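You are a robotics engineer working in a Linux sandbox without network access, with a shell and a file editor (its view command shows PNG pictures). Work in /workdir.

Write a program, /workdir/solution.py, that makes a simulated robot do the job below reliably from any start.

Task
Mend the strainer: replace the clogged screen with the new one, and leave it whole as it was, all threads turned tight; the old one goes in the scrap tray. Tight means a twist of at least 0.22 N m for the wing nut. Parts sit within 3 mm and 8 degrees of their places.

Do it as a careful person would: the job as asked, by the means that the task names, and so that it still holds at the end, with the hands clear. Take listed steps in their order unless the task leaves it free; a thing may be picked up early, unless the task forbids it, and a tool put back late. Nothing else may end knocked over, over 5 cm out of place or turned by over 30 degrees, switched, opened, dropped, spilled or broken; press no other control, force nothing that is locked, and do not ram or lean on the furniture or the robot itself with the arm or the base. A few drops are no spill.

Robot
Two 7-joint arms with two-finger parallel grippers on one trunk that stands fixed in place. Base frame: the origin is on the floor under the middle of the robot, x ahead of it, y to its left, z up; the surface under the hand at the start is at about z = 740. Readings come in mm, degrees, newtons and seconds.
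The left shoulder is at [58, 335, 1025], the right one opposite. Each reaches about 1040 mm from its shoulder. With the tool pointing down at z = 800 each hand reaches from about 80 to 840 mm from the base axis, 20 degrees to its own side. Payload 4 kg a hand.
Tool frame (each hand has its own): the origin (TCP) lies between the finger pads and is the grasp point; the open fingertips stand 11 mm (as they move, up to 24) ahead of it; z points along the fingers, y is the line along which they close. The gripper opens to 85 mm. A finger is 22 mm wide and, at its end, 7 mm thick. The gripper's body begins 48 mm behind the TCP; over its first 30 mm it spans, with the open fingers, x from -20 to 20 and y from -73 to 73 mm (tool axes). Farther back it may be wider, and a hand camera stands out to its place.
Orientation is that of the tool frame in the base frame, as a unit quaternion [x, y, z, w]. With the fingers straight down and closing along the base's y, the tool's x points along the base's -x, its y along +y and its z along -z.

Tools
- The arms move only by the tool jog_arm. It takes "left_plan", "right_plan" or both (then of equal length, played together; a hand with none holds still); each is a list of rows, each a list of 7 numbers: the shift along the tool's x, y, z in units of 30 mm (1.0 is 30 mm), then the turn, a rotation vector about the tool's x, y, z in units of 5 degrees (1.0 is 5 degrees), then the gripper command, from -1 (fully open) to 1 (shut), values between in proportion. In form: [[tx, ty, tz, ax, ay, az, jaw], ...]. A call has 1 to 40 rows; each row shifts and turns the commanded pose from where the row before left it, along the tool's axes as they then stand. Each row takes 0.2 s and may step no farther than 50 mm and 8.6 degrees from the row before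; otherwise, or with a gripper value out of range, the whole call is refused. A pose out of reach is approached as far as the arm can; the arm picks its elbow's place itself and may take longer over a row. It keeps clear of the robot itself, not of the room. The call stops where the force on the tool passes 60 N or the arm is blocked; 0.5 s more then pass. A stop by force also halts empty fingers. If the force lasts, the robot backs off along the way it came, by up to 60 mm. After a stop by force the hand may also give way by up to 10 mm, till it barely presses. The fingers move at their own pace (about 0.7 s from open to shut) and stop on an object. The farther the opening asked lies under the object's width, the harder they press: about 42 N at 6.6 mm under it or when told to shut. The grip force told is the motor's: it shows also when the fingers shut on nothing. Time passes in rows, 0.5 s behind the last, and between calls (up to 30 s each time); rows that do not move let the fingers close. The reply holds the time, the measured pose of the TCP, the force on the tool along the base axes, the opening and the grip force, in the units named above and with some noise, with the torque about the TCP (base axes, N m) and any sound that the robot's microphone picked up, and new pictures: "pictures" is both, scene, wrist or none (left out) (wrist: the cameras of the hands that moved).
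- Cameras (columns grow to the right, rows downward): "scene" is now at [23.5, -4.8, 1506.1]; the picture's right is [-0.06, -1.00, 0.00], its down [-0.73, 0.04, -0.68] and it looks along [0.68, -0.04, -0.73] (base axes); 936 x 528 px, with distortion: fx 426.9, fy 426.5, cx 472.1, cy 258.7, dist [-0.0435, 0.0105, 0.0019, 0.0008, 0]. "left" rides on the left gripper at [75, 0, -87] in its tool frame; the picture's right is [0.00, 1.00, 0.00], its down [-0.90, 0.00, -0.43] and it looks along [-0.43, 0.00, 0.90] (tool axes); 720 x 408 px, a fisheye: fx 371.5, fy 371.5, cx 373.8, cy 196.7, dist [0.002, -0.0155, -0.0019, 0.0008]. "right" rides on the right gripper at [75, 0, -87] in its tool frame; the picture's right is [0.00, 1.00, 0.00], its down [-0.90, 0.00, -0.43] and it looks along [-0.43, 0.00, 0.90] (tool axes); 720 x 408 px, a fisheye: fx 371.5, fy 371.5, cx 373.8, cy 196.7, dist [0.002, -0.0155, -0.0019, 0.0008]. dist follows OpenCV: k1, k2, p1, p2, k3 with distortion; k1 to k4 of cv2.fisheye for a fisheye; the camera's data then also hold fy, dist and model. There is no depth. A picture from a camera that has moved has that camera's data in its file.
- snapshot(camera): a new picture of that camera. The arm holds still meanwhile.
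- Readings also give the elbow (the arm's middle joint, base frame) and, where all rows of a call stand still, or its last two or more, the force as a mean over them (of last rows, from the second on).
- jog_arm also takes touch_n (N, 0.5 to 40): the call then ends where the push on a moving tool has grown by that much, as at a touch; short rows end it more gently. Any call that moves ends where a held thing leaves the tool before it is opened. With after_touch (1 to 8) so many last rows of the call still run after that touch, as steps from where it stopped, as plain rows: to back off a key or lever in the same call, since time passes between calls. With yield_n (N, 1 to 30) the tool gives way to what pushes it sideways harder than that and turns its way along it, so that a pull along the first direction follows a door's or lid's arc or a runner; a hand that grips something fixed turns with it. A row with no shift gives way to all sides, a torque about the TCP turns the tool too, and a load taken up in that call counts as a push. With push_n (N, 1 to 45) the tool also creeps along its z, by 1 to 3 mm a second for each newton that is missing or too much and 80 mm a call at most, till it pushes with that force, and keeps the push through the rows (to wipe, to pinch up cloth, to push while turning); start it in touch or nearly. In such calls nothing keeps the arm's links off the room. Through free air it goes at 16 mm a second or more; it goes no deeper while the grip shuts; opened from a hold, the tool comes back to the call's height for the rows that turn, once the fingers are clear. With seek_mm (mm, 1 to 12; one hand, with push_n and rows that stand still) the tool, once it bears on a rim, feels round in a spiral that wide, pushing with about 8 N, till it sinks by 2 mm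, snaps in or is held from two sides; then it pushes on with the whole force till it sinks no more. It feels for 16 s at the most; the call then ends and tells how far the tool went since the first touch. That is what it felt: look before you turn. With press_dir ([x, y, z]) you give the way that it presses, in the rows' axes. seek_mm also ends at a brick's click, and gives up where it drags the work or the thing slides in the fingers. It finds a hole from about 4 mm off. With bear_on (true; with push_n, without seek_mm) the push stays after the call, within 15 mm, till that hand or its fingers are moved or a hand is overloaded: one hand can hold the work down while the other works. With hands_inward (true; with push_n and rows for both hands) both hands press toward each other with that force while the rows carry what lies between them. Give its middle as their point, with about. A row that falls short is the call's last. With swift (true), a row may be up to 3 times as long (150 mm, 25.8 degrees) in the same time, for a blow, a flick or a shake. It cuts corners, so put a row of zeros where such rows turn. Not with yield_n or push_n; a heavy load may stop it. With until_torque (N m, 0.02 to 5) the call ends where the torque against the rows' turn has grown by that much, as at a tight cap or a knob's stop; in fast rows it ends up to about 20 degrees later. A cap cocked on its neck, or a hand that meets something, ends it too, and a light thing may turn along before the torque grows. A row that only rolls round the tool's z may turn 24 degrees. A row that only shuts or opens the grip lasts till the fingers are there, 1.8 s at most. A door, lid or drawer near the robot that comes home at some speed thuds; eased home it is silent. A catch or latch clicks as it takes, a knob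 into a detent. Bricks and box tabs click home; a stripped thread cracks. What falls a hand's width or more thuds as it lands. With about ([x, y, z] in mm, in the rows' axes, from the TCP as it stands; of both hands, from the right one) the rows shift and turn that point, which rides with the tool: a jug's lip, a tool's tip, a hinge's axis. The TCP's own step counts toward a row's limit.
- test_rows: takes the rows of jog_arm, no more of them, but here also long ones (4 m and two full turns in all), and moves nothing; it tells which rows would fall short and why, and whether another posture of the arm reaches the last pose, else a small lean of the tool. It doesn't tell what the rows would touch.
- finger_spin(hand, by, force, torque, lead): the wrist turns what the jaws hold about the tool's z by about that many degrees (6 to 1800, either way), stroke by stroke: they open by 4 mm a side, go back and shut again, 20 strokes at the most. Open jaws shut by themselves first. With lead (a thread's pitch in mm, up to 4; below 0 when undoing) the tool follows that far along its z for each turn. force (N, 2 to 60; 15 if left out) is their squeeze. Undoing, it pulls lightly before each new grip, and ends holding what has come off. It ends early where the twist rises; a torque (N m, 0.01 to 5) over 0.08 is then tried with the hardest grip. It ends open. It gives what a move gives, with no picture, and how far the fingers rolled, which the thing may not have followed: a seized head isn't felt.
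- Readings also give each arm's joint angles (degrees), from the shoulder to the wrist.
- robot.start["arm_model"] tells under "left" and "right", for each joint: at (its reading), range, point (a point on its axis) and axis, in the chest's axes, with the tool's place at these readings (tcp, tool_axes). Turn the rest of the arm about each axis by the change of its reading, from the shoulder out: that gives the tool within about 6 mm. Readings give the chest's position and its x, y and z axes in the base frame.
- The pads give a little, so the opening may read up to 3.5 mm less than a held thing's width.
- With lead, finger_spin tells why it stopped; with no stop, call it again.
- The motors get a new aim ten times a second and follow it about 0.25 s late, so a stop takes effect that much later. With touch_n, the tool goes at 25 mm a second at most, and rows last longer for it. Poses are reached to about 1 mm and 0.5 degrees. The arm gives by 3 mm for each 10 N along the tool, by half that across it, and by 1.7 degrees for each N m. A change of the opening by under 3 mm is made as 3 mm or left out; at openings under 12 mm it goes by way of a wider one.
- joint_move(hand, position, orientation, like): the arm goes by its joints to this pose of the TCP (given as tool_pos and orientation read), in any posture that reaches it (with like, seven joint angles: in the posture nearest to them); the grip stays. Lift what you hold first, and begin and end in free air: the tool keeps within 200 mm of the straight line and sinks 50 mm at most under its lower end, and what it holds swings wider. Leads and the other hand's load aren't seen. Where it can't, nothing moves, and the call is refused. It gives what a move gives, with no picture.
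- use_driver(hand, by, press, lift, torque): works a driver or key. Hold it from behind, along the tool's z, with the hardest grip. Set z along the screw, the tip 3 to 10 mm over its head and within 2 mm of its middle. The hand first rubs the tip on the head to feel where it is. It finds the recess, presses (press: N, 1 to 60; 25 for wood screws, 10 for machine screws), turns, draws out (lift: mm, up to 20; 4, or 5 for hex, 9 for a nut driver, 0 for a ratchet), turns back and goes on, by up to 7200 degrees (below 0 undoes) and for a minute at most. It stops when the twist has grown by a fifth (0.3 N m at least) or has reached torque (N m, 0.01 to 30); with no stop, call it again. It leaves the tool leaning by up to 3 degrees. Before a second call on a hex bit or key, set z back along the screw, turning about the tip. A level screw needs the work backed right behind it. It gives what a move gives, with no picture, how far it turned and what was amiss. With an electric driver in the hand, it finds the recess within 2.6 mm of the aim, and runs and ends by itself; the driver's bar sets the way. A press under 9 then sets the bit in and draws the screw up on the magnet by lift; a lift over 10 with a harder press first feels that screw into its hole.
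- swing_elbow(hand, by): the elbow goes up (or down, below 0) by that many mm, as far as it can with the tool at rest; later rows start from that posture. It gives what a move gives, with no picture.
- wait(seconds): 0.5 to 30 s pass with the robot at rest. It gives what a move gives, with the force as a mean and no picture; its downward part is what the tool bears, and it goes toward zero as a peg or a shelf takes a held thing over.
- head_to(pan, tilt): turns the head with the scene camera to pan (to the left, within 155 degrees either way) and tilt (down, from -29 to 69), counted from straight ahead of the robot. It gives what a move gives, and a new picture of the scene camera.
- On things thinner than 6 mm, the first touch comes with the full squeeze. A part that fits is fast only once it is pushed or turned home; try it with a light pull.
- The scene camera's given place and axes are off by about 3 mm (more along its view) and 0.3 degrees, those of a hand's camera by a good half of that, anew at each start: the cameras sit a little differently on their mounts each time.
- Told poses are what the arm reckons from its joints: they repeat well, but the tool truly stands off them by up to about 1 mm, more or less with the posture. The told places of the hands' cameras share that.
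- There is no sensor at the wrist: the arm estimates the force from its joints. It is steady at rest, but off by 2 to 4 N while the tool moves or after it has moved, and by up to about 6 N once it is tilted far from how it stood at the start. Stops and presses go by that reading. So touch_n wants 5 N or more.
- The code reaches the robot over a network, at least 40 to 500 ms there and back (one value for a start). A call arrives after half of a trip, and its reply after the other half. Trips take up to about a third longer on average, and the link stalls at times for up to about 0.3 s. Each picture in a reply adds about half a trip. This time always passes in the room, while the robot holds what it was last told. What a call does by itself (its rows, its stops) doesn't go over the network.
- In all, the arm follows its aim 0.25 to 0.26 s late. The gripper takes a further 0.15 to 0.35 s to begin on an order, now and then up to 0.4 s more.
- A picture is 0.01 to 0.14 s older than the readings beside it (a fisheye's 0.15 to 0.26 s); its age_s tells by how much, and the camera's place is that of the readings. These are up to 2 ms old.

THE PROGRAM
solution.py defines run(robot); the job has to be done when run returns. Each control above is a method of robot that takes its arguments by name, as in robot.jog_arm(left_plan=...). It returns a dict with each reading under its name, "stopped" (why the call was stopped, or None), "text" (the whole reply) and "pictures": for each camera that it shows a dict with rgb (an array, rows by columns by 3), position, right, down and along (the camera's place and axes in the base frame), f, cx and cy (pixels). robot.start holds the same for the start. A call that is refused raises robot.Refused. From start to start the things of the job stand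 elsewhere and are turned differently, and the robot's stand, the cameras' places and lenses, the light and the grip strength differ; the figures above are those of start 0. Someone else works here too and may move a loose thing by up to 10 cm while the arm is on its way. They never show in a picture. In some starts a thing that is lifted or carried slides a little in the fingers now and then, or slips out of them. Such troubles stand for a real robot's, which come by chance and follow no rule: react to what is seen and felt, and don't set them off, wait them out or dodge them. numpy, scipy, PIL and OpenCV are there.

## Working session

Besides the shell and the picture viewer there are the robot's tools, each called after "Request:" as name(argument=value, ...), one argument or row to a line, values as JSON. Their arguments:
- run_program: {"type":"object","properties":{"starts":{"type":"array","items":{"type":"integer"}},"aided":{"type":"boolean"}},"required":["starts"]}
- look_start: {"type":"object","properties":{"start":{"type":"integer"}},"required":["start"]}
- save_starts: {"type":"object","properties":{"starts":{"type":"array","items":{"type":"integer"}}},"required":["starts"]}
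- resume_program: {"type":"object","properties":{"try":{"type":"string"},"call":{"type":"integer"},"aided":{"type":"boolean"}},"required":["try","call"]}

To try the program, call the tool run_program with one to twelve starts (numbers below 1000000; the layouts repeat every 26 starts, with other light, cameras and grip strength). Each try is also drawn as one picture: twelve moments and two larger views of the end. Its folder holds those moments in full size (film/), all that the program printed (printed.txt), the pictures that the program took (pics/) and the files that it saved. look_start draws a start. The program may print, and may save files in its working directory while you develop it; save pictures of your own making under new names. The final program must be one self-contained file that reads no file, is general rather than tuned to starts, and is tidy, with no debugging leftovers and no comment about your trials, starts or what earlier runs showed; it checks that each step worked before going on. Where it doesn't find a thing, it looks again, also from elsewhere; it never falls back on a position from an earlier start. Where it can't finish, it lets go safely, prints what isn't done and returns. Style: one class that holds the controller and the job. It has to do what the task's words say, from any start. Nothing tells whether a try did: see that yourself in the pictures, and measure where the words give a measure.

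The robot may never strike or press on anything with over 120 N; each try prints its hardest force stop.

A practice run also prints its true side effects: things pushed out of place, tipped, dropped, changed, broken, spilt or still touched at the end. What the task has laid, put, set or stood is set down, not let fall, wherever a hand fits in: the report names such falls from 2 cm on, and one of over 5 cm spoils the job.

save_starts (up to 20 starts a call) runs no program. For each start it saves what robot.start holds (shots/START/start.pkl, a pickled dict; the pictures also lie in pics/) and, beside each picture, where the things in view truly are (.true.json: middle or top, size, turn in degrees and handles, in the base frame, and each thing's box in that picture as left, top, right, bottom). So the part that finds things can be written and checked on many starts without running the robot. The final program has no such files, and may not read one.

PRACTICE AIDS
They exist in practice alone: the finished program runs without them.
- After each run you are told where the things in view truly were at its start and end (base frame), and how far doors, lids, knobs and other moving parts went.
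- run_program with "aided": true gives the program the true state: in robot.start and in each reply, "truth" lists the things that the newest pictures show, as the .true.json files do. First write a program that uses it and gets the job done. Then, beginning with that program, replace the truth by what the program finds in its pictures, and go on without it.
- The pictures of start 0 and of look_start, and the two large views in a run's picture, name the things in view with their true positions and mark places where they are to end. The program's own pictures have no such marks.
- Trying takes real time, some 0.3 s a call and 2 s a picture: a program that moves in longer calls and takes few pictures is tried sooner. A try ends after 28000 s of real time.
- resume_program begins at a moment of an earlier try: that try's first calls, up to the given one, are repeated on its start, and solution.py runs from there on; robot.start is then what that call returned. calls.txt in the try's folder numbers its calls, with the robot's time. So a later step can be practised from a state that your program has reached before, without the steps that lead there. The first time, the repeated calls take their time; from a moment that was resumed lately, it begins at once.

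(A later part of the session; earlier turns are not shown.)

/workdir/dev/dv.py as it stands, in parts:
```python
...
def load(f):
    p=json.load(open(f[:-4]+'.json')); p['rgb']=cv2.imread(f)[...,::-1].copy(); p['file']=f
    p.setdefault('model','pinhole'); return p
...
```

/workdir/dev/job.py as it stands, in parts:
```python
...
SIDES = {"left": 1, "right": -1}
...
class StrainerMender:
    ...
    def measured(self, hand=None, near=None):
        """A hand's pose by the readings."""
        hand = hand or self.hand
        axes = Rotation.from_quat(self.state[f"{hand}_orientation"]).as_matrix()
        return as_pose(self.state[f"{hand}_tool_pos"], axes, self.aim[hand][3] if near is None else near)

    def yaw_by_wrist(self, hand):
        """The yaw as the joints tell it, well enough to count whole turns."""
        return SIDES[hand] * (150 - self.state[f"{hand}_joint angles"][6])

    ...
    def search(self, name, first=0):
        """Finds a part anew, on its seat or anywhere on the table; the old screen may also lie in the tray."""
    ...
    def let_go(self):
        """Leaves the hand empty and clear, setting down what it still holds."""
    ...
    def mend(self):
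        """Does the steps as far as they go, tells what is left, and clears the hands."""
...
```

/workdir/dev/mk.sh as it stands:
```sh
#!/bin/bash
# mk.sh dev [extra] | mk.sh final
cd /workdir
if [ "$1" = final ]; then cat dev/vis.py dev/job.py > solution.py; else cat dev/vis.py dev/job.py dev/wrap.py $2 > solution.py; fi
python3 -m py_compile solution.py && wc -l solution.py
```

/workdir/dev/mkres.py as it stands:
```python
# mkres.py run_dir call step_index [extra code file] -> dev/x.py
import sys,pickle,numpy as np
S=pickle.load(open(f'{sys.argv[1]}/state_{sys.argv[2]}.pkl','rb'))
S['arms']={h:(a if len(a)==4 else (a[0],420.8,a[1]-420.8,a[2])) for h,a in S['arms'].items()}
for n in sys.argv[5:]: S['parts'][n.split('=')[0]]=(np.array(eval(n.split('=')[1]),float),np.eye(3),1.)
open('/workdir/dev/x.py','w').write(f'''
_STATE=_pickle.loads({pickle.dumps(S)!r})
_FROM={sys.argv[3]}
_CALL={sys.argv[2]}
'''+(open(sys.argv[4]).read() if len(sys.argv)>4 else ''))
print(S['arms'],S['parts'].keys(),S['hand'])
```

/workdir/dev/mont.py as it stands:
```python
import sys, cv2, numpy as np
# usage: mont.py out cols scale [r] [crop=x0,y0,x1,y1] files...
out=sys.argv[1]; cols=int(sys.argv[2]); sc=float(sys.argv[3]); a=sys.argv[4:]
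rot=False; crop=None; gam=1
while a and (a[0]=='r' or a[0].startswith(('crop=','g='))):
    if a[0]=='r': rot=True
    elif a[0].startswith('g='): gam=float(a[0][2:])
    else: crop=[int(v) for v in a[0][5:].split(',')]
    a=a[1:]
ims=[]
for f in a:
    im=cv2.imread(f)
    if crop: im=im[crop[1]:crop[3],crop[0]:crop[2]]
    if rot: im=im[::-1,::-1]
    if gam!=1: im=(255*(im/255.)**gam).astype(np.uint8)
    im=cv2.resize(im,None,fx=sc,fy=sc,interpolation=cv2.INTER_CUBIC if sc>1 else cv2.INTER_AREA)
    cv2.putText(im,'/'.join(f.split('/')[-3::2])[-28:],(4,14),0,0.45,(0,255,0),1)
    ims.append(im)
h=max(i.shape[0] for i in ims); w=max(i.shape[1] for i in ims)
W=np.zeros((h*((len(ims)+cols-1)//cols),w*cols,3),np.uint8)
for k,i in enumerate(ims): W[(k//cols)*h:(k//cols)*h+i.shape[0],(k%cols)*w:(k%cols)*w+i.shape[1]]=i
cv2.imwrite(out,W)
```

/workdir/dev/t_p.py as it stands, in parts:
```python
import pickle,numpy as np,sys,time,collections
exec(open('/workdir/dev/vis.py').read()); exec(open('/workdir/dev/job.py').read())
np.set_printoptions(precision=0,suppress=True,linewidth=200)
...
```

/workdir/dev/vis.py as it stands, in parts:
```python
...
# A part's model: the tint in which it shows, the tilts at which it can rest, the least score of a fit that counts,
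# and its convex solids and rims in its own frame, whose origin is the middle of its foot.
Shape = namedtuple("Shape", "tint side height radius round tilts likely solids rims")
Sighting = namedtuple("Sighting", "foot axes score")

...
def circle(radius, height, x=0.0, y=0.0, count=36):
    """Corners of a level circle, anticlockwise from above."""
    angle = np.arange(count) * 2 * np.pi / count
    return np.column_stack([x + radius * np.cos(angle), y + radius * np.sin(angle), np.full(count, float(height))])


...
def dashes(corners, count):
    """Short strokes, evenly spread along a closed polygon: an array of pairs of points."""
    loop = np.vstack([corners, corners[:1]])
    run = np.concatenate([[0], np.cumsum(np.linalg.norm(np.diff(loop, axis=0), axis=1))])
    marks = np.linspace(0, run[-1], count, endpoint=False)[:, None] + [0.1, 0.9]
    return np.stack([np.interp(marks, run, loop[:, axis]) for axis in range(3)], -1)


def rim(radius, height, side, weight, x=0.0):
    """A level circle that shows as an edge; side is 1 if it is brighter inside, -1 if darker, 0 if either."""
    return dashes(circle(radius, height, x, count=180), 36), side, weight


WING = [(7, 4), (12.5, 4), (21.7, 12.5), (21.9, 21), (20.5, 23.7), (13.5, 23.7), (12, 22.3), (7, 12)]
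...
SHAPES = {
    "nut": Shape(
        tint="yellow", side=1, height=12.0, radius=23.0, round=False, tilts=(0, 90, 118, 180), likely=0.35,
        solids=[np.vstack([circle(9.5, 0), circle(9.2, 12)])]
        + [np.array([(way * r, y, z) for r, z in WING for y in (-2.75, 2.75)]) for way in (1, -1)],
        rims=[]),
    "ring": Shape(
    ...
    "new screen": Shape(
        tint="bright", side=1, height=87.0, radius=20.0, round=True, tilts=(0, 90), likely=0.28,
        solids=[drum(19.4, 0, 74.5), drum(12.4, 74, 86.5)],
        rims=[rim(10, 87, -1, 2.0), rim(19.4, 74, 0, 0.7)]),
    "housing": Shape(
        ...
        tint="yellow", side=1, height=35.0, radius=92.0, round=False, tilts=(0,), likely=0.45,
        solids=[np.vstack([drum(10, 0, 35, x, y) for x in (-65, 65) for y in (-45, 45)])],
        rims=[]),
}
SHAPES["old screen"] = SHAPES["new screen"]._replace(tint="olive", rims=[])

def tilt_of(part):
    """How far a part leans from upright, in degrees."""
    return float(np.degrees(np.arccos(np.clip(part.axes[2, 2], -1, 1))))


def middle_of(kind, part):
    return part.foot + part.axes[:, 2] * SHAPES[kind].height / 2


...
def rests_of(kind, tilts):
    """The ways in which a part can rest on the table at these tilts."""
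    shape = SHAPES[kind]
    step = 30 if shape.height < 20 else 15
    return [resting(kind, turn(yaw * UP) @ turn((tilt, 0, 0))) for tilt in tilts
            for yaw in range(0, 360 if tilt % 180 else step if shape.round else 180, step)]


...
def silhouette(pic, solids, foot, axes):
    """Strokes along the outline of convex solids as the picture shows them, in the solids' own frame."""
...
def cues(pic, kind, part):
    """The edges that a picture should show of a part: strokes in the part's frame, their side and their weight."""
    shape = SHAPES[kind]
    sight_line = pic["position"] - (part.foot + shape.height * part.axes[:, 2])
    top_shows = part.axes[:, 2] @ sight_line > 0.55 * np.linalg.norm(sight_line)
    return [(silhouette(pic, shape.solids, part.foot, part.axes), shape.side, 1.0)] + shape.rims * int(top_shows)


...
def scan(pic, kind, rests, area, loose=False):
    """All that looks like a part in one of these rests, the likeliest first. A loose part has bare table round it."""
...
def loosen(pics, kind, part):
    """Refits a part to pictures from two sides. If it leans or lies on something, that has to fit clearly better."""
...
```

```bash
cd /workdir; R=runs/039_start175; python3 dev/mont.py v/a.png 2 1 $R/mine/60.jpg $R/mine/61.jpg $R/mine/62.jpg $R/mine/63.jpg; grep -hE "EXAM (new|old) screen" runs/0[23]*/log.txt | grep -E "tilt (8|9|10)[0-9]$" | cut -c1-140
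```

```text
EXAM old screen 0.54 [443.9  38.9 759.4] t90 h-94 T=[444.0, 38.0, 760.0] z[740.0, 780.0] yaw -95.0 tilt 90
EXAM old screen 0.58 [389.7 226.3 759.4] t90 h-94 T=[390.0, 226.0, 760.0] z[737.0, 782.0] yaw -95.0 tilt 90
EXAM new screen none T=[845.0, 9.0, 760.0] z[739.0, 780.0] yaw -102.0 tilt 90
EXAM new screen none T=[845.0, 9.0, 760.0] z[739.0, 780.0] yaw -102.0 tilt 90
EXAM new screen none T=[845.0, 9.0, 760.0] z[739.0, 780.0] yaw -102.0 tilt 90
EXAM new screen none T=[845.0, 9.0, 760.0] z[739.0, 780.0] yaw -102.0 tilt 90
EXAM new screen 0.53 [845.4   8.3 759.4] t90 h-102 T=[845.0, 9.0, 760.0] z[739.0, 780.0] yaw -102.0 tilt 90
EXAM new screen none T=[845.0, 9.0, 760.0] z[739.0, 780.0] yaw -102.0 tilt 90
EXAM new screen none T=[845.0, 9.0, 760.0] z[739.0, 780.0] yaw -102.0 tilt 90
EXAM new screen none T=[845.0, 9.0, 760.0] z[739.0, 780.0] yaw -102.0 tilt 90
EXAM new screen none T=[845.0, 9.0, 760.0] z[739.0, 780.0] yaw -102.0 tilt 90
EXAM new screen none T=[845.0, 9.0, 760.0] z[739.0, 780.0] yaw -102.0 tilt 90
EXAM new screen none T=[845.0, 9.0, 760.0] z[739.0, 780.0] yaw -102.0 tilt 90
EXAM new screen none T=[845.0, 9.0, 760.0] z[739.0, 780.0] yaw -102.0 tilt 90
EXAM new screen none T=[845.0, 9.0, 760.0] z[739.0, 780.0] yaw -102.0 tilt 90
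EXAM new screen 0.50 [845.1   8.9 759.4] t90 h-102 T=[845.0, 9.0, 760.0] z[739.0, 780.0] yaw -102.0 tilt 90
EXAM new screen none T=[845.0, 9.0, 759.0] z[739.0, 780.0] yaw -102.0 tilt 90
EXAM new screen none T=[845.0, 9.0, 759.0] z[739.0, 780.0] yaw -102.0 tilt 90
EXAM new screen none T=[845.0, 9.0, 759.0] z[739.0, 780.0] yaw -102.0 tilt 90
EXAM new screen none T=[845.0, 9.0, 759.0] z[739.0, 780.0] yaw -102.0 tilt 90
EXAM new screen none T=[845.0, 9.0, 759.0] z[739.0, 780.0] yaw -102.0 tilt 90
EXAM new screen none T=[845.0, 9.0, 759.0] z[739.0, 780.0] yaw -102.0 tilt 90
EXAM new screen none T=[845.0, 9.0, 759.0] z[739.0, 780.0] yaw -102.0 tilt 90
EXAM new screen none T=[845.0, 9.0, 759.0] z[739.0, 780.0] yaw -102.0 tilt 90
EXAM new screen none T=[845.0, 9.0, 759.0] z[739.0, 780.0] yaw -102.0 tilt 90
EXAM new screen none T=[845.0, 9.0, 759.0] z[739.0, 780.0] yaw -102.0 tilt 90
EXAM new screen none T=[845.0, 9.0, 759.0] z[739.0, 780.0] yaw -102.0 tilt 90
EXAM new screen none T=[845.0, 9.0, 759.0] z[739.0, 780.0] yaw -102.0 tilt 90
EXAM new screen none T=[845.0, 9.0, 759.0] z[739.0, 780.0] yaw -102.0 tilt 90
EXAM new screen none T=[845.0, 9.0, 759.0] z[739.0, 780.0] yaw -102.0 tilt 90
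EXAM new screen none T=[845.0, 9.0, 759.0] z[739.0, 780.0] yaw -102.0 tilt 90
EXAM new screen none T=[845.0, 9.0, 759.0] z[739.0, 780.0] yaw -102.0 tilt 90
EXAM new screen none T=[845.0, 9.0, 759.0] z[739.0, 780.0] yaw -102.0 tilt 90
EXAM new screen none T=[845.0, 9.0, 759.0] z[739.0, 780.0] yaw -102.0 tilt 90
EXAM new screen none T=[845.0, 9.0, 759.0] z[739.0, 780.0] yaw -102.0 tilt 90
EXAM new screen none T=[845.0, 9.0, 759.0] z[739.0, 780.0] yaw -102.0 tilt 90
EXAM new screen none T=[845.0, 9.0, 759.0] z[739.0, 780.0] yaw -102.0 tilt 90
EXAM new screen none T=[845.0, 9.0, 759.0] z[739.0, 780.0] yaw -102.0 tilt 90
EXAM new screen none T=[845.0, 9.0, 759.0] z[739.0, 780.0] yaw -102.0 tilt 90
EXAM new screen none T=[845.0, 9.0, 759.0] z[739.0, 780.0] yaw -102.0 tilt 90
EXAM new screen none T=[845.0, 9.0, 759.0] z[739.0, 780.0] yaw -102.0 tilt 90
EXAM new screen none T=[845.0, 9.0, 759.0] z[739.0, 780.0] yaw -102.0 tilt 90
EXAM new screen none T=[845.0, 9.0, 759.0] z[739.0, 780.0] yaw -102.0 tilt 90
EXAM new screen none T=[845.0, 9.0, 759.0] z[739.0, 780.0] yaw -102.0 tilt 90
EXAM new screen none T=[845.0, 9.0, 759.0] z[739.0, 780.0] yaw -102.0 tilt 90
EXAM new screen none T=[845.0, 9.0, 759.0] z[739.0, 780.0] yaw -102.0 tilt 90
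EXAM new screen none T=[845.0, 9.0, 759.0] z[739.0, 780.0] yaw -102.0 tilt 90
EXAM new screen none T=[845.0, 9.0, 759.0] z[739.0, 780.0] yaw -102.0 tilt 90
EXAM new screen none T=[845.0, 9.0, 759.0] z[739.0, 780.0] yaw -102.0 tilt 90
EXAM new screen none T=[845.0, 9.0, 759.0] z[739.0, 780.0] yaw -102.0 tilt 90
EXAM new screen none T=[845.0, 9.0, 759.0] z[739.0, 780.0] yaw -102.0 tilt 90
EXAM new screen none T=[845.0, 9.0, 759.0] z[739.0, 780.0] yaw -102.0 tilt 90
EXAM new screen none T=[845.0, 9.0, 759.0] z[739.0, 780.0] yaw -102.0 tilt 90
EXAM new screen none T=[845.0, 9.0, 759.0] z[739.0, 780.0] yaw -102.0 tilt 90
EXAM new screen none T=[845.0, 9.0, 759.0] z[739.0, 780.0] yaw -102.0 tilt 90
EXAM new screen none T=[845.0, 9.0, 759.0] z[739.0, 780.0] yaw -102.0 tilt 90
EXAM new screen none T=[845.0, 9.0, 759.0] z[739.0, 780.0] yaw -102.0 tilt 90
EXAM new screen none T=[845.0, 9.0, 759.0] z[739.0, 780.0] yaw -102.0 tilt 90
EXAM new screen none T=[845.0, 9.0, 759.0] z[739.0, 780.0] yaw -102.0 tilt 90
EXAM new screen none T=[845.0, 9.0, 759.0] z[739.0, 780.0] yaw -102.0 tilt 90
EXAM new screen none T=[845.0, 9.0, 759.0] z[739.0, 780.0] yaw -102.0 tilt 90
EXAM new screen none T=[845.0, 9.0, 759.0] z[739.0, 780.0] yaw -102.0 tilt 90
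EXAM new screen none T=[845.0, 9.0, 759.0] z[739.0, 780.0] yaw -102.0 tilt 90
EXAM new screen none T=[845.0, 9.0, 759.0] z[739.0, 780.0] yaw -102.0 tilt 90
EXAM new screen none T=[845.0, 9.0, 759.0] z[739.0, 780.0] yaw -102.0 tilt 90
EXAM new screen none T=[845.0, 9.0, 759.0] z[739.0, 780.0] yaw -102.0 tilt 90
EXAM new screen none T=[845.0, 9.0, 759.0] z[739.0, 780.0] yaw -102.0 tilt 90
EXAM new screen none T=[845.0, 9.0, 759.0] z[739.0, 780.0] yaw -102.0 tilt 90
EXAM new screen none T=[845.0, 9.0, 759.0] z[739.0, 780.0] yaw -102.0 tilt 90
EXAM new screen none T=[845.0, 9.0, 759.0] z[739.0, 780.0] yaw -102.0 tilt 90
EXAM new screen none T=[845.0, 9.0, 759.0] z[739.0, 780.0] yaw -102.0 tilt 90
EXAM new screen none T=[845.0, 9.0, 759.0] z[739.0, 780.0] yaw -102.0 tilt 90
EXAM new screen none T=[845.0, 9.0, 759.0] z[739.0, 780.0] yaw -102.0 tilt 90
EXAM new screen none T=[845.0, 9.0, 759.0] z[739.0, 780.0] yaw -102.0 tilt 90
EXAM new screen none T=[845.0, 9.0, 759.0] z[739.0, 780.0] yaw -102.0 tilt 90
EXAM new screen none T=[845.0, 9.0, 759.0] z[739.0, 780.0] yaw -102.0 tilt 90
EXAM new screen none T=[845.0, 9.0, 759.0] z[739.0, 780.0] yaw -102.0 tilt 90
EXAM new screen none T=[845.0, 9.0, 759.0] z[739.0, 780.0] yaw -102.0 tilt 90
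EXAM new screen none T=[845.0, 9.0, 759.0] z[739.0, 780.0] yaw -102.0 tilt 90
EXAM new screen none T=[845.0, 9.0, 759.0] z[739.0, 780.0] yaw -102.0 tilt 90
EXAM new screen none T=[845.0, 9.0, 759.0] z[739.0, 780.0] yaw -102.0 tilt 90
EXAM new screen none T=[845.0, 9.0, 759.0] z[739.0, 780.0] yaw -102.0 tilt 90
EXAM new screen none T=[845.0, 9.0, 759.0] z[739.0, 780.0] yaw -102.0 tilt 90
EXAM new screen none T=[845.0, 9.0, 759.0] z[739.0, 780.0] yaw -102.0 tilt 90
EXAM new screen none T=[845.0, 9.0, 759.0] z[739.0, 780.0] yaw -102.0 tilt 90
EXAM new screen none T=[845.0, 9.0, 759.0] z[739.0, 780.0] yaw -102.0 tilt 90
EXAM new screen none T=[845.0, 9.0, 759.0] z[739.0, 780.0] yaw -102.0 tilt 90
EXAM new screen none T=[845.0, 9.0, 759.0] z[739.0, 780.0] yaw -102.0 tilt 90
EXAM new screen none T=[845.0, 9.0, 759.0] z[739.0, 780.0] yaw -102.0 tilt 90
EXAM new screen none T=[845.0, 9.0, 759.0] z[739.0, 780.0] yaw -102.0 tilt 90
EXAM new screen none T=[845.0, 9.0, 759.0] z[739.0, 780.0] yaw -102.0 tilt 90
EXAM new screen none T=[845.0, 9.0, 759.0] z[739.0, 780.0] yaw -102.0 tilt 90
EXAM new screen none T=[845.0, 9.0, 759.0] z[739.0, 780.0] yaw -102.0 tilt 90
EXAM new screen none T=[845.0, 9.0, 759.0] z[739.0, 780.0] yaw -102.0 tilt 90
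EXAM new screen none T=[845.0, 9.0, 759.0] z[739.0, 780.0] yaw -102.0 tilt 90
EXAM new screen 0.67 [514.3 -25.8 759.4] t90 h-47 T=[515.0, -25.0, 760.0] z[736.0, 783.0] yaw 133.0 tilt 90
EXAM old screen 0.63 [417.1  85.3 759.4] t90 h-90 T=[418.0, 87.0, 760.0] z[740.0, 779.0] yaw -90.0 tilt 90
EXAM new screen 0.77 [549.7 -83.6 759.4] t90 h17 T=[550.0, -83.0, 760.0] z[732.0, 787.0] yaw 17.0 tilt 90
EXAM new screen 0.78 [549.6 -83.5 759.4] t90 h16 T=[550.0, -83.0, 760.0] z[732.0, 787.0] yaw 17.0 tilt 90
EXAM new screen 0.78 [549.5 -83.8 759.4] t90 h16 T=[550.0, -83.0, 760.0] z[732.0, 787.0] yaw 17.0 tilt 90
EXAM new screen 0.79 [549.6 -83.9 759.4] t90 h17 T=[550.0, -83.0, 760.0] z[732.0, 787.0] yaw 17.0 tilt 90
EXAM new screen 0.78 [549.6 -83.6 759.4] t90 h16 T=[550.0, -83.0, 760.0] z[732.0, 787.0] yaw 17.0 tilt 90
EXAM new screen 0.78 [549.5 -83.6 759.4] t90 h16 T=[550.0, -83.0, 760.0] z[732.0, 787.0] yaw 17.0 tilt 90
EXAM new screen 0.79 [549.7 -83.8 759.4] t90 h16 T=[550.0, -83.0, 760.0] z[732.0, 787.0] yaw 17.0 tilt 90
EXAM new screen 0.78 [549.4 -83.6 759.4] t90 h16 T=[550.0, -83.0, 760.0] z[732.0, 787.0] yaw 17.0 tilt 90
EXAM new screen 0.78 [549.8 -83.5 759.4] t90 h17 T=[550.0, -83.0, 760.0] z[732.0, 787.0] yaw 17.0 tilt 90
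EXAM new screen 0.79 [549.6 -83.5 759.4] t90 h17 T=[550.0, -83.0, 760.0] z[732.0, 787.0] yaw 17.0 tilt 90
EXAM new screen 0.79 [549.6 -83.7 759.4] t90 h17 T=[550.0, -83.0, 760.0] z[732.0, 787.0] yaw 17.0 tilt 90
EXAM new screen none T=[1079.0, 274.0, 759.0] z[732.0, 787.0] yaw -177.0 tilt 90
EXAM new screen none T=[1079.0, 274.0, 759.0] z[732.0, 787.0] yaw -177.0 tilt 90
EXAM new screen none T=[1079.0, 274.0, 759.0] z[732.0, 787.0] yaw -177.0 tilt 90
EXAM new screen none T=[1079.0, 274.0, 759.0] z[732.0, 787.0] yaw -177.0 tilt 90
EXAM new screen none T=[1079.0, 274.0, 759.0] z[732.0, 787.0] yaw -177.0 tilt 90
EXAM new screen none T=[1079.0, 274.0, 759.0] z[732.0, 787.0] yaw -177.0 tilt 90
EXAM new screen none T=[1079.0, 274.0, 759.0] z[732.0, 787.0] yaw -177.0 tilt 90
EXAM new screen none T=[1079.0, 274.0, 759.0] z[732.0, 787.0] yaw -177.0 tilt 90
EXAM new screen none T=[1079.0, 274.0, 759.0] z[732.0, 787.0] yaw -177.0 tilt 90
EXAM new screen none T=[1079.0, 274.0, 759.0] z[732.0, 787.0] yaw -177.0 tilt 90
EXAM new screen none T=[1079.0, 274.0, 759.0] z[732.0, 787.0] yaw -177.0 tilt 90
EXAM new screen none T=[1079.0, 274.0, 759.0] z[732.0, 787.0] yaw -177.0 tilt 90
EXAM new screen none T=[1079.0, 274.0, 759.0] z[732.0, 787.0] yaw -177.0 tilt 90
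EXAM new screen none T=[1079.0, 274.0, 759.0] z[732.0, 787.0] yaw -177.0 tilt 90
EXAM new screen none T=[1079.0, 274.0, 759.0] z[732.0, 787.0] yaw -177.0 tilt 90
EXAM new screen none T=[1079.0, 274.0, 759.0] z[732.0, 787.0] yaw -177.0 tilt 90
EXAM new screen none T=[1079.0, 274.0, 759.0] z[732.0, 787.0] yaw -177.0 tilt 90
EXAM new screen none T=[1079.0, 274.0, 759.0] z[732.0, 787.0] yaw -177.0 tilt 90
EXAM new screen none T=[1079.0, 274.0, 759.0] z[732.0, 787.0] yaw -177.0 tilt 90
EXAM new screen none T=[1079.0, 274.0, 759.0] z[732.0, 787.0] yaw -177.0 tilt 90
EXAM new screen none T=[1079.0, 274.0, 759.0] z[732.0, 787.0] yaw -177.0 tilt 90
EXAM new screen none T=[1079.0, 274.0, 759.0] z[732.0, 787.0] yaw -177.0 tilt 90
EXAM new screen none T=[1079.0, 274.0, 759.0] z[732.0, 787.0] yaw -177.0 tilt 90
EXAM new screen none T=[1079.0, 274.0, 759.0] z[732.0, 787.0] yaw -177.0 tilt 90
EXAM new screen none T=[1079.0, 274.0, 759.0] z[732.0, 787.0] yaw -177.0 tilt 90
EXAM new screen none T=[1079.0, 274.0, 759.0] z[732.0, 787.0] yaw -177.0 tilt 90
EXAM new screen none T=[1079.0, 274.0, 759.0] z[732.0, 787.0] yaw -177.0 tilt 90
EXAM new screen none T=[1079.0, 274.0, 759.0] z[732.0, 787.0] yaw -177.0 tilt 90
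EXAM new screen none T=[1079.0, 274.0, 759.0] z[732.0, 787.0] yaw -177.0 tilt 90
EXAM new screen none T=[1079.0, 274.0, 759.0] z[732.0, 787.0] yaw -177.0 tilt 90
EXAM new screen none T=[1079.0, 274.0, 759.0] z[732.0, 787.0] yaw -177.0 tilt 90
EXAM new screen none T=[1079.0, 274.0, 759.0] z[732.0, 787.0] yaw -177.0 tilt 90
EXAM new screen none T=[1079.0, 274.0, 759.0] z[732.0, 787.0] yaw -177.0 tilt 90
EXAM new screen none T=[1079.0, 274.0, 759.0] z[732.0, 787.0] yaw -177.0 tilt 90
EXAM new screen none T=[1079.0, 274.0, 759.0] z[732.0, 787.0] yaw -177.0 tilt 90
EXAM new screen none T=[1079.0, 274.0, 759.0] z[732.0, 787.0] yaw -177.0 tilt 90
EXAM new screen none T=[1079.0, 274.0, 759.0] z[732.0, 787.0] yaw -177.0 tilt 90
EXAM new screen none T=[1079.0, 274.0, 759.0] z[732.0, 787.0] yaw -177.0 tilt 90
EXAM new screen none T=[1079.0, 274.0, 759.0] z[732.0, 787.0] yaw -177.0 tilt 90
EXAM new screen none T=[1079.0, 274.0, 759.0] z[732.0, 787.0] yaw -177.0 tilt 90
EXAM new screen none T=[1079.0, 274.0, 759.0] z[732.0, 787.0] yaw -177.0 tilt 90
EXAM new screen none T=[1079.0, 274.0, 759.0] z[732.0, 787.0] yaw -177.0 tilt 90
EXAM new screen none T=[1079.0, 274.0, 759.0] z[732.0, 787.0] yaw -177.0 tilt 90
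EXAM new screen none T=[1079.0, 274.0, 759.0] z[732.0, 787.0] yaw -177.0 tilt 90
EXAM new screen none T=[1079.0, 274.0, 759.0] z[732.0, 787.0] yaw -177.0 tilt 90
EXAM new screen none T=[1079.0, 274.0, 759.0] z[732.0, 787.0] yaw -177.0 tilt 90
EXAM old screen 0.63 [ 547.4 -153.6  759.4] t90 h-83 T=[548.0, -153.0, 760.0] z[738.0, 781.0] yaw -83.0 tilt 90
EXAM old screen 0.64 [ 547.7 -153.6  759.4] t90 h-83 T=[548.0, -153.0, 760.0] z[738.0, 781.0] yaw -83.0 tilt 90
EXAM old screen 0.59 [ 363.3 -277.9  759.4] t90 h120 T=[363.0, -277.0, 760.0] z[735.0, 784.0] yaw -60.0 tilt 90
EXAM old screen 0.65 [536.9 -87.3 759.4] t90 h54 T=[538.0, -87.0, 759.0] z[732.0, 787.0] yaw 54.0 tilt 90
EXAM old screen 0.61 [549.  -38.  759.4] t90 h60 T=[550.0, -37.0, 759.0] z[733.0, 786.0] yaw 60.0 tilt 90
EXAM old screen 0.65 [ 490.2 -261.2  759.4] t90 h-90 T=[491.0, -261.0, 760.0] z[733.0, 786.0] yaw -90.0 tilt 90
EXAM old screen 0.60 [536.   -3.  759.4] t90 h-123 T=[537.0, -3.0, 760.0] z[733.0, 786.0] yaw -123.0 tilt 90
EXAM old screen 0.56 [510.   42.3 759.4] t90 h-93 T=[511.0, 42.0, 759.0] z[737.0, 782.0] yaw -93.0 tilt 90
EXAM old screen 0.59 [550.4 398.4 759.4] t90 h-93 T=[551.0, 399.0, 760.0] z[737.0, 782.0] yaw -93.0 tilt 90
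EXAM new screen 0.69 [762.8 250.7 759.4] t90 h84 T=[763.0, 250.0, 760.0] z[738.0, 781.0] yaw -97.0 tilt 90
EXAM new screen 0.67 [550.2 398.2 759.4] t90 h-95 T=[551.0, 398.0, 760.0] z[739.0, 780.0] yaw 84.0 tilt 90
EXAM old screen 0.53 [ 539.1 -166.5  759.4] t90 h-56 T=[541.0, -166.0, 760.0] z[733.0, 787.0] yaw -56.0 tilt 90
EXAM old screen 0.63 [399.5  11.8 759.4] t90 h-86 T=[400.0, 12.0, 760.0] z[734.0, 785.0] yaw -86.0 tilt 90
EXAM old screen none T=[675.0, -184.0, 763.0] z[737.0, 790.0] yaw 54.0 tilt 90
EXAM old screen none T=[675.0, -184.0, 763.0] z[737.0, 790.0] yaw 54.0 tilt 90
EXAM old screen none T=[675.0, -184.0, 763.0] z[737.0, 790.0] yaw 54.0 tilt 90
EXAM old screen none T=[675.0, -184.0, 763.0] z[737.0, 790.0] yaw 54.0 tilt 90
EXAM old screen none T=[675.0, -184.0, 763.0] z[737.0, 790.0] yaw 54.0 tilt 90
EXAM old screen none T=[675.0, -184.0, 763.0] z[737.0, 790.0] yaw 54.0 tilt 90
EXAM old screen none T=[675.0, -184.0, 763.0] z[737.0, 790.0] yaw 54.0 tilt 90
EXAM old screen none T=[675.0, -184.0, 763.0] z[737.0, 790.0] yaw 54.0 tilt 90
EXAM old screen none T=[675.0, -184.0, 763.0] z[737.0, 790.0] yaw 54.0 tilt 90
EXAM old screen none T=[675.0, -184.0, 763.0] z[737.0, 790.0] yaw 54.0 tilt 90
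EXAM old screen none T=[675.0, -184.0, 763.0] z[737.0, 790.0] yaw 54.0 tilt 90
EXAM old screen none T=[675.0, -184.0, 763.0] z[737.0, 790.0] yaw 54.0 tilt 90
EXAM old screen none T=[675.0, -184.0, 763.0] z[737.0, 790.0] yaw 54.0 tilt 90
EXAM old screen none T=[675.0, -184.0, 763.0] z[737.0, 790.0] yaw 54.0 tilt 90
EXAM old screen none T=[675.0, -184.0, 763.0] z[737.0, 790.0] yaw 54.0 tilt 90
EXAM old screen none T=[675.0, -184.0, 763.0] z[737.0, 790.0] yaw 54.0 tilt 90
EXAM old screen none T=[675.0, -184.0, 763.0] z[737.0, 790.0] yaw 54.0 tilt 90
EXAM old screen none T=[675.0, -184.0, 763.0] z[737.0, 790.0] yaw 54.0 tilt 90
EXAM old screen none T=[675.0, -184.0, 763.0] z[737.0, 790.0] yaw 54.0 tilt 90
EXAM old screen none T=[675.0, -184.0, 763.0] z[737.0, 790.0] yaw 54.0 tilt 90
EXAM old screen none T=[675.0, -184.0, 763.0] z[737.0, 790.0] yaw 54.0 tilt 90
EXAM old screen none T=[675.0, -184.0, 763.0] z[737.0, 790.0] yaw 54.0 tilt 90
EXAM old screen 0.63 [502.4  25.7 759.4] t90 h-55 T=[502.0, 27.0, 760.0] z[732.0, 787.0] yaw -55.0 tilt 90
EXAM old screen 0.58 [496.4 -99.7 759.4] t90 h-31 T=[497.0, -100.0, 760.0] z[733.0, 786.0] yaw -31.0 tilt 90
EXAM old screen 0.57 [ 399.6 -134.1  759.4] t90 h-90 T=[400.0, -134.0, 760.0] z[734.0, 785.0] yaw -90.0 tilt 90
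EXAM old screen 0.54 [756.    4.6 759.4] t90 h59 T=[755.0, 7.0, 761.0] z[733.0, 788.0] yaw -122.0 tilt 89
EXAM old screen 0.59 [552.1 339.2 759.4] t90 h-91 T=[553.0, 340.0, 760.0] z[733.0, 786.0] yaw 89.0 tilt 90
EXAM new screen 0.69 [487.7 234.  759.4] t90 h-133 T=[488.0, 234.0, 760.0] z[735.0, 785.0] yaw -133.0 tilt 90
EXAM old screen none T=[675.0, -184.0, 763.0] z[737.0, 790.0] yaw 54.0 tilt 90
EXAM old screen none T=[675.0, -184.0, 763.0] z[737.0, 790.0] yaw 54.0 tilt 90
EXAM old screen none T=[675.0, -184.0, 763.0] z[737.0, 790.0] yaw 54.0 tilt 90
EXAM old screen none T=[675.0, -184.0, 763.0] z[737.0, 790.0] yaw 54.0 tilt 90
EXAM old screen none T=[675.0, -184.0, 763.0] z[737.0, 790.0] yaw 54.0 tilt 90
EXAM old screen none T=[675.0, -184.0, 763.0] z[737.0, 790.0] yaw 54.0 tilt 90
EXAM old screen none T=[675.0, -184.0, 763.0] z[737.0, 790.0] yaw 54.0 tilt 90
EXAM new screen 0.60 [564.5 125.2 759.4] t90 h-73 T=[559.0, 124.0, 764.0] z[734.0, 794.0] yaw 107.0 tilt 99
EXAM new screen 0.66 [554.9 402.4 759.4] t90 h106 T=[544.0, 399.0, 760.0] z[737.0, 782.0] yaw 107.0 tilt 90
EXAM old screen 0.58 [465.2  10.  759.4] t90 h-122 T=[466.0, 10.0, 759.0] z[733.0, 786.0] yaw 58.0 tilt 90
EXAM old screen 0.60 [532.7  56.9 759.4] t90 h171 T=[532.0, 59.0, 760.0] z[738.0, 782.0] yaw -10.0 tilt 90
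EXAM new screen 0.77 [ 391.6 -356.4  759.4] t90 h84 T=[393.0, -356.0, 760.0] z[733.0, 786.0] yaw 84.0 tilt 90
EXAM new screen 0.74 [ 397.1 -122.9  759.4] t90 h-96 T=[399.0, -122.0, 760.0] z[733.0, 786.0] yaw -96.0 tilt 90
EXAM new screen 0.77 [483.8 -12.8 759.4] t90 h-38 T=[485.0, -13.0, 760.0] z[732.0, 787.0] yaw -38.0 tilt 90
```

View /workdir/v/a.png

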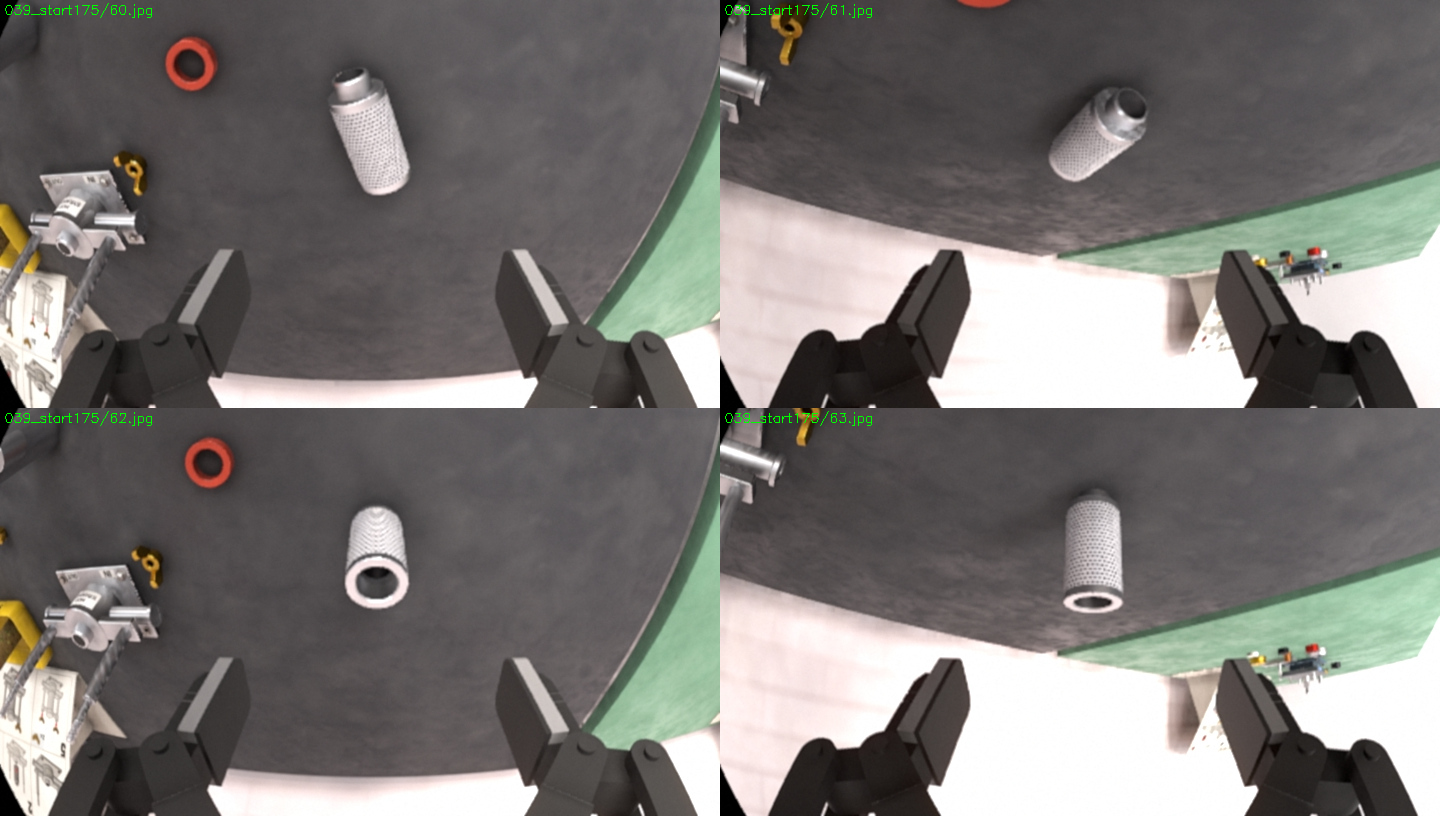

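```bash
cd /workdir; python3 - <<'E'
p='dev/vis.py'; s=open(p).read()
def rep(a,b,n=1):
    global s
    assert s.count(a)==n,(s.count(a),a)
    s=s.replace(a,b)
rep('''# and its convex solids and rims in its own frame, whose origin is the middle of its foot.
Shape = namedtuple("Shape", "tint side height radius round tilts likely solids rims")
''','''# and its convex solids and the rims at its top and its foot, in its own frame, whose origin is the middle of its foot.
Shape = namedtuple("Shape", "tint side height radius round tilts likely solids rims foot_rims", defaults=[(), ()])
''')
rep('''    """A level circle that shows as an edge; side is 1 if it is brighter inside, -1 if darker, 0 if either."""
    return dashes(circle(radius, height, x, count=180), 36), side, weight
''','''    """A level circle that shows as an edge; side is 1 if it is brighter inside, -1 if darker, 0 if either."""
    corners = circle(radius, height, x, count=180)
    return dashes(corners if height else corners[::-1], 36), side, weight
''')
rep('''for way in (1, -1)],
        rims=[]),''','''for way in (1, -1)]),''')
rep('''for y in (-45, 45)])],
        rims=[]),''','''for y in (-45, 45)])]),''')
rep('''round=True, tilts=(0, 90), likely=0.28,''','''round=True, tilts=(0, 90, 180), likely=0.28,''')
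rep('''        rims=[rim(10, 87, -1, 2.0), rim(19.4, 74, 0, 0.7)]),''','''        rims=[rim(10, 87, -1, 2.0), rim(19.4, 74, 0, 0.7)], foot_rims=[rim(12.6, 0, -1, 2.0), rim(19.4, 0, 1, 0.7)]),''')
rep('''_replace(tint="olive", rims=[])''','''_replace(tint="olive", rims=(), foot_rims=())''')
rep('''    sight_line = pic["position"] - (part.foot + shape.height * part.axes[:, 2])
    top_shows = part.axes[:, 2] @ sight_line > 0.55 * np.linalg.norm(sight_line)
    return [(silhouette(pic, shape.solids, part.foot, part.axes), shape.side, 1.0)] + shape.rims * int(top_shows)
''','''    edges = [(silhouette(pic, shape.solids, part.foot, part.axes), shape.side, 1.0)]
    for height, facing, rims in ((shape.height, 1, shape.rims), (0, -1, shape.foot_rims)):
        sight_line = pic["position"] - (part.foot + height * part.axes[:, 2])
        if facing * part.axes[:, 2] @ sight_line > 0.55 * np.linalg.norm(sight_line):
            edges += rims
    return edges
''')
open(p,'w').write(s)
E
cat > dev/t_w.py <<'E'
import pickle,numpy as np,sys,glob,os,time
exec(open('/workdir/dev/'+sys.argv[1]).read())
np.set_printoptions(precision=0,suppress=True,linewidth=200)
kind=sys.argv[2]; key='new screen' if kind=='new screen' else 'clogged'; want=sys.argv[3]; cnt=0
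for run in sorted(glob.glob('/workdir/runs/0[23]*_*'))[::-1]:
    try: S=pickle.load(open(run+'/scans.pkl','rb'))
    except Exception: continue
    done=[]
    for a,b in zip(S,S[1:]):
        if not(a[2]==b[2]==kind and a[0]==b[0] and np.ptp(a[3][0])<130): continue
        T=[t for t in b[5] if key in t['name'] and 'centre' in t]
        if not T or np.linalg.norm(np.array(T[0]['centre'][:2])-a[3].mean(1))>50 or (T[0]['tilt']>45)!=(want=='L'): continue
        if T[0]['centre'] in done: continue
        done.append(T[0]['centre'])
        pics=[dict(s[1],rgb=cv2.imread(f'{run}/mine/{n}.jpg')[...,::-1]) for s,n in((a,a[0]-1),(b,b[0]))]
        found=[loosen(pics,kind,seen) for pic in pics for seen in scan(pic,kind,rests_of(kind,SHAPES[kind].tilts),a[3],loose=kind=='new screen')[:2]]
        found.sort(key=lambda s:-s.score); best=found[0]
        rival=[s for s in found if s.axes[:,2]@best.axes[:,2]<0.5]
        print(os.path.basename(run),a[0],f"{best.score:.2f} err={np.linalg.norm(middle_of(kind,best)-T[0]['centre']):.1f} t{tilt_of(best):.0f}/{T[0]['tilt']} rival={rival[0].score if rival else 0:.2f}",flush=True); cnt+=1
        if cnt>=int(sys.argv[4]): sys.exit()
E
export OMP_NUM_THREADS=1; python3 dev/t_w.py vis_v4.py "new screen" L 16 > /tmp/a.txt & python3 dev/t_w.py vis.py "new screen" L 16 > /tmp/b.txt; wait; paste /tmp/a.txt <(cut -d' ' -f3- /tmp/b.txt)
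```

```text
039_start184 58 0.77 err=1.4 t90/90 rival=0.59	0.77 err=1.4 t90/90 rival=0.59
039_start183 63 0.77 err=1.6 t90/90 rival=0.59	0.77 err=1.6 t90/90 rival=0.59
039_start183 65 0.74 err=2.3 t90/90 rival=0.63	0.74 err=2.3 t90/90 rival=0.63
039_start175 59 0.60 err=7.2 t90/99 rival=0.53	0.60 err=7.2 t90/99 rival=0.53
039_start175 61 0.66 err=11.4 t90/90 rival=0.63	0.63 err=1.0 t90/90 rival=0.42
039_start175 63 0.44 err=5.0 t10/180 rival=0.39	0.77 err=0.9 t180/180 rival=0.44
037_start171 59 0.69 err=0.7 t90/90 rival=0.54	0.69 err=0.7 t90/90 rival=0.54
029_start137 66 0.69 err=0.9 t90/90 rival=0.46	0.69 err=0.9 t90/90 rival=0.46
029_start137 68 0.67 err=1.0 t90/90 rival=0.66	0.67 err=1.0 t90/90 rival=0.66
028_start131 68 0.77 err=0.9 t90/90 rival=0.00	0.77 err=0.9 t90/90 rival=0.00
028_start130 63 0.67 err=1.2 t90/90 rival=0.55	0.67 err=1.2 t90/90 rival=0.55
028_start126 73 0.53 err=1.0 t90/90 rival=0.00	0.53 err=1.0 t90/90 rival=0.00
```

```bash
cd /workdir; export OMP_NUM_THREADS=1; python3 dev/t_w.py vis.py "new screen" S 44 > /tmp/a.txt & (python3 dev/t_w.py vis.py "old screen" L 14 > /tmp/b.txt; python3 dev/t_w.py vis.py "old screen" S 10 >> /tmp/b.txt); wait; paste <(head -22 /tmp/a.txt) <(tail -n +23 /tmp/a.txt) | sed 's/_start/_/g'; echo; sed 's/_start/_/g' /tmp/b.txt
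```

```text
039_184 12 0.77 err=0.7 t0/0 rival=0.36	037_166 12 0.77 err=0.5 t0/0 rival=0.28
039_184 60 0.79 err=1.5 t0/0 rival=0.29	037_165 12 0.83 err=0.7 t0/0 rival=0.25
039_183 12 0.80 err=0.7 t0/0 rival=0.33	037_164 12 0.70 err=0.9 t0/0 rival=0.28
039_183 67 0.82 err=1.6 t0/0 rival=0.42	037_163 12 0.80 err=0.9 t0/0 rival=0.28
039_182 12 0.76 err=1.0 t0/0 rival=0.33	037_162 12 0.78 err=0.8 t0/0 rival=0.28
039_181 12 0.77 err=1.3 t0/0 rival=0.29	037_161 12 0.77 err=1.4 t0/0 rival=0.27
039_180 12 0.71 err=0.8 t0/0 rival=0.31	036_160 12 0.80 err=1.8 t0/0 rival=0.36
039_179 14 0.62 err=1.0 t0/0 rival=0.29	036_159 12 0.82 err=1.3 t0/0 rival=0.32
039_178 12 0.74 err=1.4 t0/0 rival=0.30	036_158 12 0.82 err=2.1 t0/0 rival=0.36
039_177 12 0.72 err=1.3 t0/0 rival=0.30	036_157 12 0.77 err=1.1 t0/0 rival=0.30
039_176 12 0.79 err=1.0 t0/0 rival=0.39	036_156 12 0.65 err=1.9 t0/0 rival=0.32
039_175 12 0.69 err=0.7 t0/0 rival=0.33	036_155 12 0.79 err=1.1 t0/0 rival=0.29
039_174 12 0.58 err=1.5 t0/0 rival=0.35	036_154 12 0.68 err=0.8 t0/0 rival=0.31
039_173 12 0.80 err=0.5 t0/0 rival=0.31	036_152 12 0.80 err=0.7 t0/0 rival=0.28
037_172 12 0.78 err=0.7 t0/0 rival=0.31	036_152 59 0.84 err=0.7 t0/0 rival=0.27
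037_171 12 0.85 err=0.6 t0/0 rival=0.35	036_151 12 0.71 err=0.8 t0/0 rival=0.33
037_171 61 0.82 err=0.6 t0/0 rival=0.44	036_150 12 0.81 err=0.6 t0/0 rival=0.35
037_170 12 0.74 err=1.3 t0/0 rival=0.24	036_148 12 0.57 err=2.0 t3/0 rival=0.32
037_169 12 0.69 err=0.9 t0/0 rival=0.28	036_147 12 0.79 err=1.2 t0/0 rival=0.35
037_168 12 0.83 err=1.0 t0/0 rival=0.35	029_141 12 0.80 err=1.4 t0/0 rival=0.28
037_168 54 0.82 err=1.5 t0/0 rival=0.41	029_140 12 0.75 err=1.1 t1/0 rival=0.33
037_167 12 0.81 err=0.7 t0/0 rival=0.35	029_139 12 0.82 err=1.0 t0/0 rival=0.23

039_178 54 0.60 err=2.3 t90/90 rival=0.49
039_176 53 0.58 err=1.0 t90/90 rival=0.00
038_163 3 0.35 err=9.7 t89/90 rival=0.34
037_170 59 0.53 err=3.1 t90/89 rival=0.45
037_170 61 0.58 err=1.4 t90/90 rival=0.49
037_167 54 0.57 err=0.9 t90/90 rival=0.43
037_167 56 0.57 err=0.7 t90/90 rival=0.48
037_165 54 0.63 err=1.5 t90/90 rival=0.49
037_163 61 0.33 err=6.1 t86/90 rival=0.33
029_138 57 0.53 err=2.1 t90/90 rival=0.47
029_138 59 0.62 err=0.8 t90/90 rival=0.53
029_137 51 0.59 err=1.2 t90/90 rival=0.00
029_137 53 0.55 err=1.1 t90/90 rival=0.48
029_137 55 0.58 err=1.1 t90/90 rival=0.52
039_182 58 0.29 err=22.1 t174/0 rival=0.18
039_180 55 0.60 err=1.2 t0/0 rival=0.39
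039_178 56 0.58 err=2.5 t0/0 rival=0.41
039_176 55 0.57 err=0.9 t0/0 rival=0.40
037_170 63 0.59 err=1.3 t0/0 rival=0.38
037_167 58 0.54 err=0.5 t0/0 rival=0.39
037_165 56 0.62 err=1.5 t0/0 rival=0.44
037_164 69 0.24 err=56.5 t180/13 rival=0.17
029_138 61 0.60 err=0.8 t0/0 rival=0.43
029_137 57 0.59 err=1.0 t0/0 rival=0.37
```

```bash
cd /workdir; R=runs/039_start175; grep -n "^STATE" $R/log.txt | tr '\n' ' '; sed -n 440,459p $R/log.txt | grep -E "^  #" | cut -c1-110; cat > dev/e16.py <<'E'
_CALL=330
def _test(m):
    m.hand='left'
    for h in SIDES: m.aim[h]=m.measured(h,m.yaw_by_wrist(h))
    m.opening['left']=85
    m.parts['new screen']=Sighting(np.array([550.,400,740]),np.eye(3),1.)
    m.let_go(); m.search('new screen')
    m.mend()
E
S=$(grep "^STATE" $R/log.txt | sed -n 6p | cut -d' ' -f2); echo $S; python3 dev/mkres.py $R $S 4 dev/e16.py | cut -c300-; dev/mk.sh dev dev/x.py; sed -n '328,331p' $R/calls.txt
```

```text
47:STATE 29 163:STATE 126 257:STATE 212 289:STATE 232 315:STATE 248 346:STATE 270 1033:STATE 603   #321 832.6 travel<bring l24 [544.8 394.7 924.9 226.4 -59.7   0.1] d=[-0.1 -0.1 -0.1  0.2] F=[2.7, -1.0, -1.7
  #322 833.8 lower<lay l2 [544.8 394.8 924.8 226.4 -59.7   0.2] d=[-0.5 -0.  -0.2  0.2] F=[2.7, -1.1, -1.9] Tz
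  #323 839.8 settle<<genexpr> l25 [543.8 395.  811.2 226.6 -59.7   0.1] d=[-1.5  0.2  2.1  0.3] F=[2.5, -1.0, 
  #324 842.6 release<lay l8 [513.8 363.7 836.2 226.5 -59.8   0.2] d=[-0.3 -0.  -0.2 -0.1] F=[3.8, -0.2, -1.5] 
  #325 844.8 restore_posture<travel l7 [ 513.2  364.  1079.5  226.5  -59.5    0.1] d=[-0.6  0.3 -0.5  0. ] F=[
  #326 JOINT_MOVE [-14.7, 11.9, -44.8, 79.4, 8.6, 92.0, 150.6] None
  #327 860.5 travel<look_closely l10 [505.4 399.5 945.5  -0.5  14.7  -0.2] d=[ 0.3 -0.8 -0.8 -0.5] F=[1.5, 0.0
  #329 864.8 travel<look_closely l11 [464.2 314.9 902.4  45.1  45.1   0.1] d=[-0.3 -1.1 -0.2  0.1] F=[2.7, -2.
270
using', 'ring', 'old screen', 'right nut', 'new screen', 'left nut']) right
1572 solution.py
328 860.8 s snapshot
329 864.8 s jog_arm
330 865.1 s snapshot
331 875.2 s jog_arm
```

Request:
resume_program(
  try="039_start175",
  call=330,
  aided=true,
)

```text
start 175: the program ran to its end; ended at 2020 s after 447 calls; force stops 0; side effects: none; picture: runs/040_start175/film.png
truly, at the start (base frame, mm): new screen middle [610.0, 316.0, 783.0], turned 76.0 degrees; strainer housing middle [630.0, 90.0, 847.0], turned -90.0 degrees; wing nut middle [630.0, 152.0, 914.0], turned -90.0 degrees; wing nut middle [630.0, 28.0, 914.0], turned -90.0 degrees; scrap tray top [680.0, -170.0, 744.0], turned -90.0 degrees; scrap tray middle [680.0, -170.0, 757.0], turned -90.0 degrees
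truly, at the end (base frame, mm): strainer housing middle [630.0, 91.0, 847.0], turned -90.0 degrees; wing nut middle [630.0, 152.0, 914.0], turned 60.0 degrees; wing nut middle [630.0, 28.0, 914.0], turned -118.0 degrees; clogged screen middle [680.0, -169.0, 787.0], turned -93.0 degrees; scrap tray top [680.0, -170.0, 744.0], turned -90.0 degrees
Trouble with the new screen: no grip reaches it.
```

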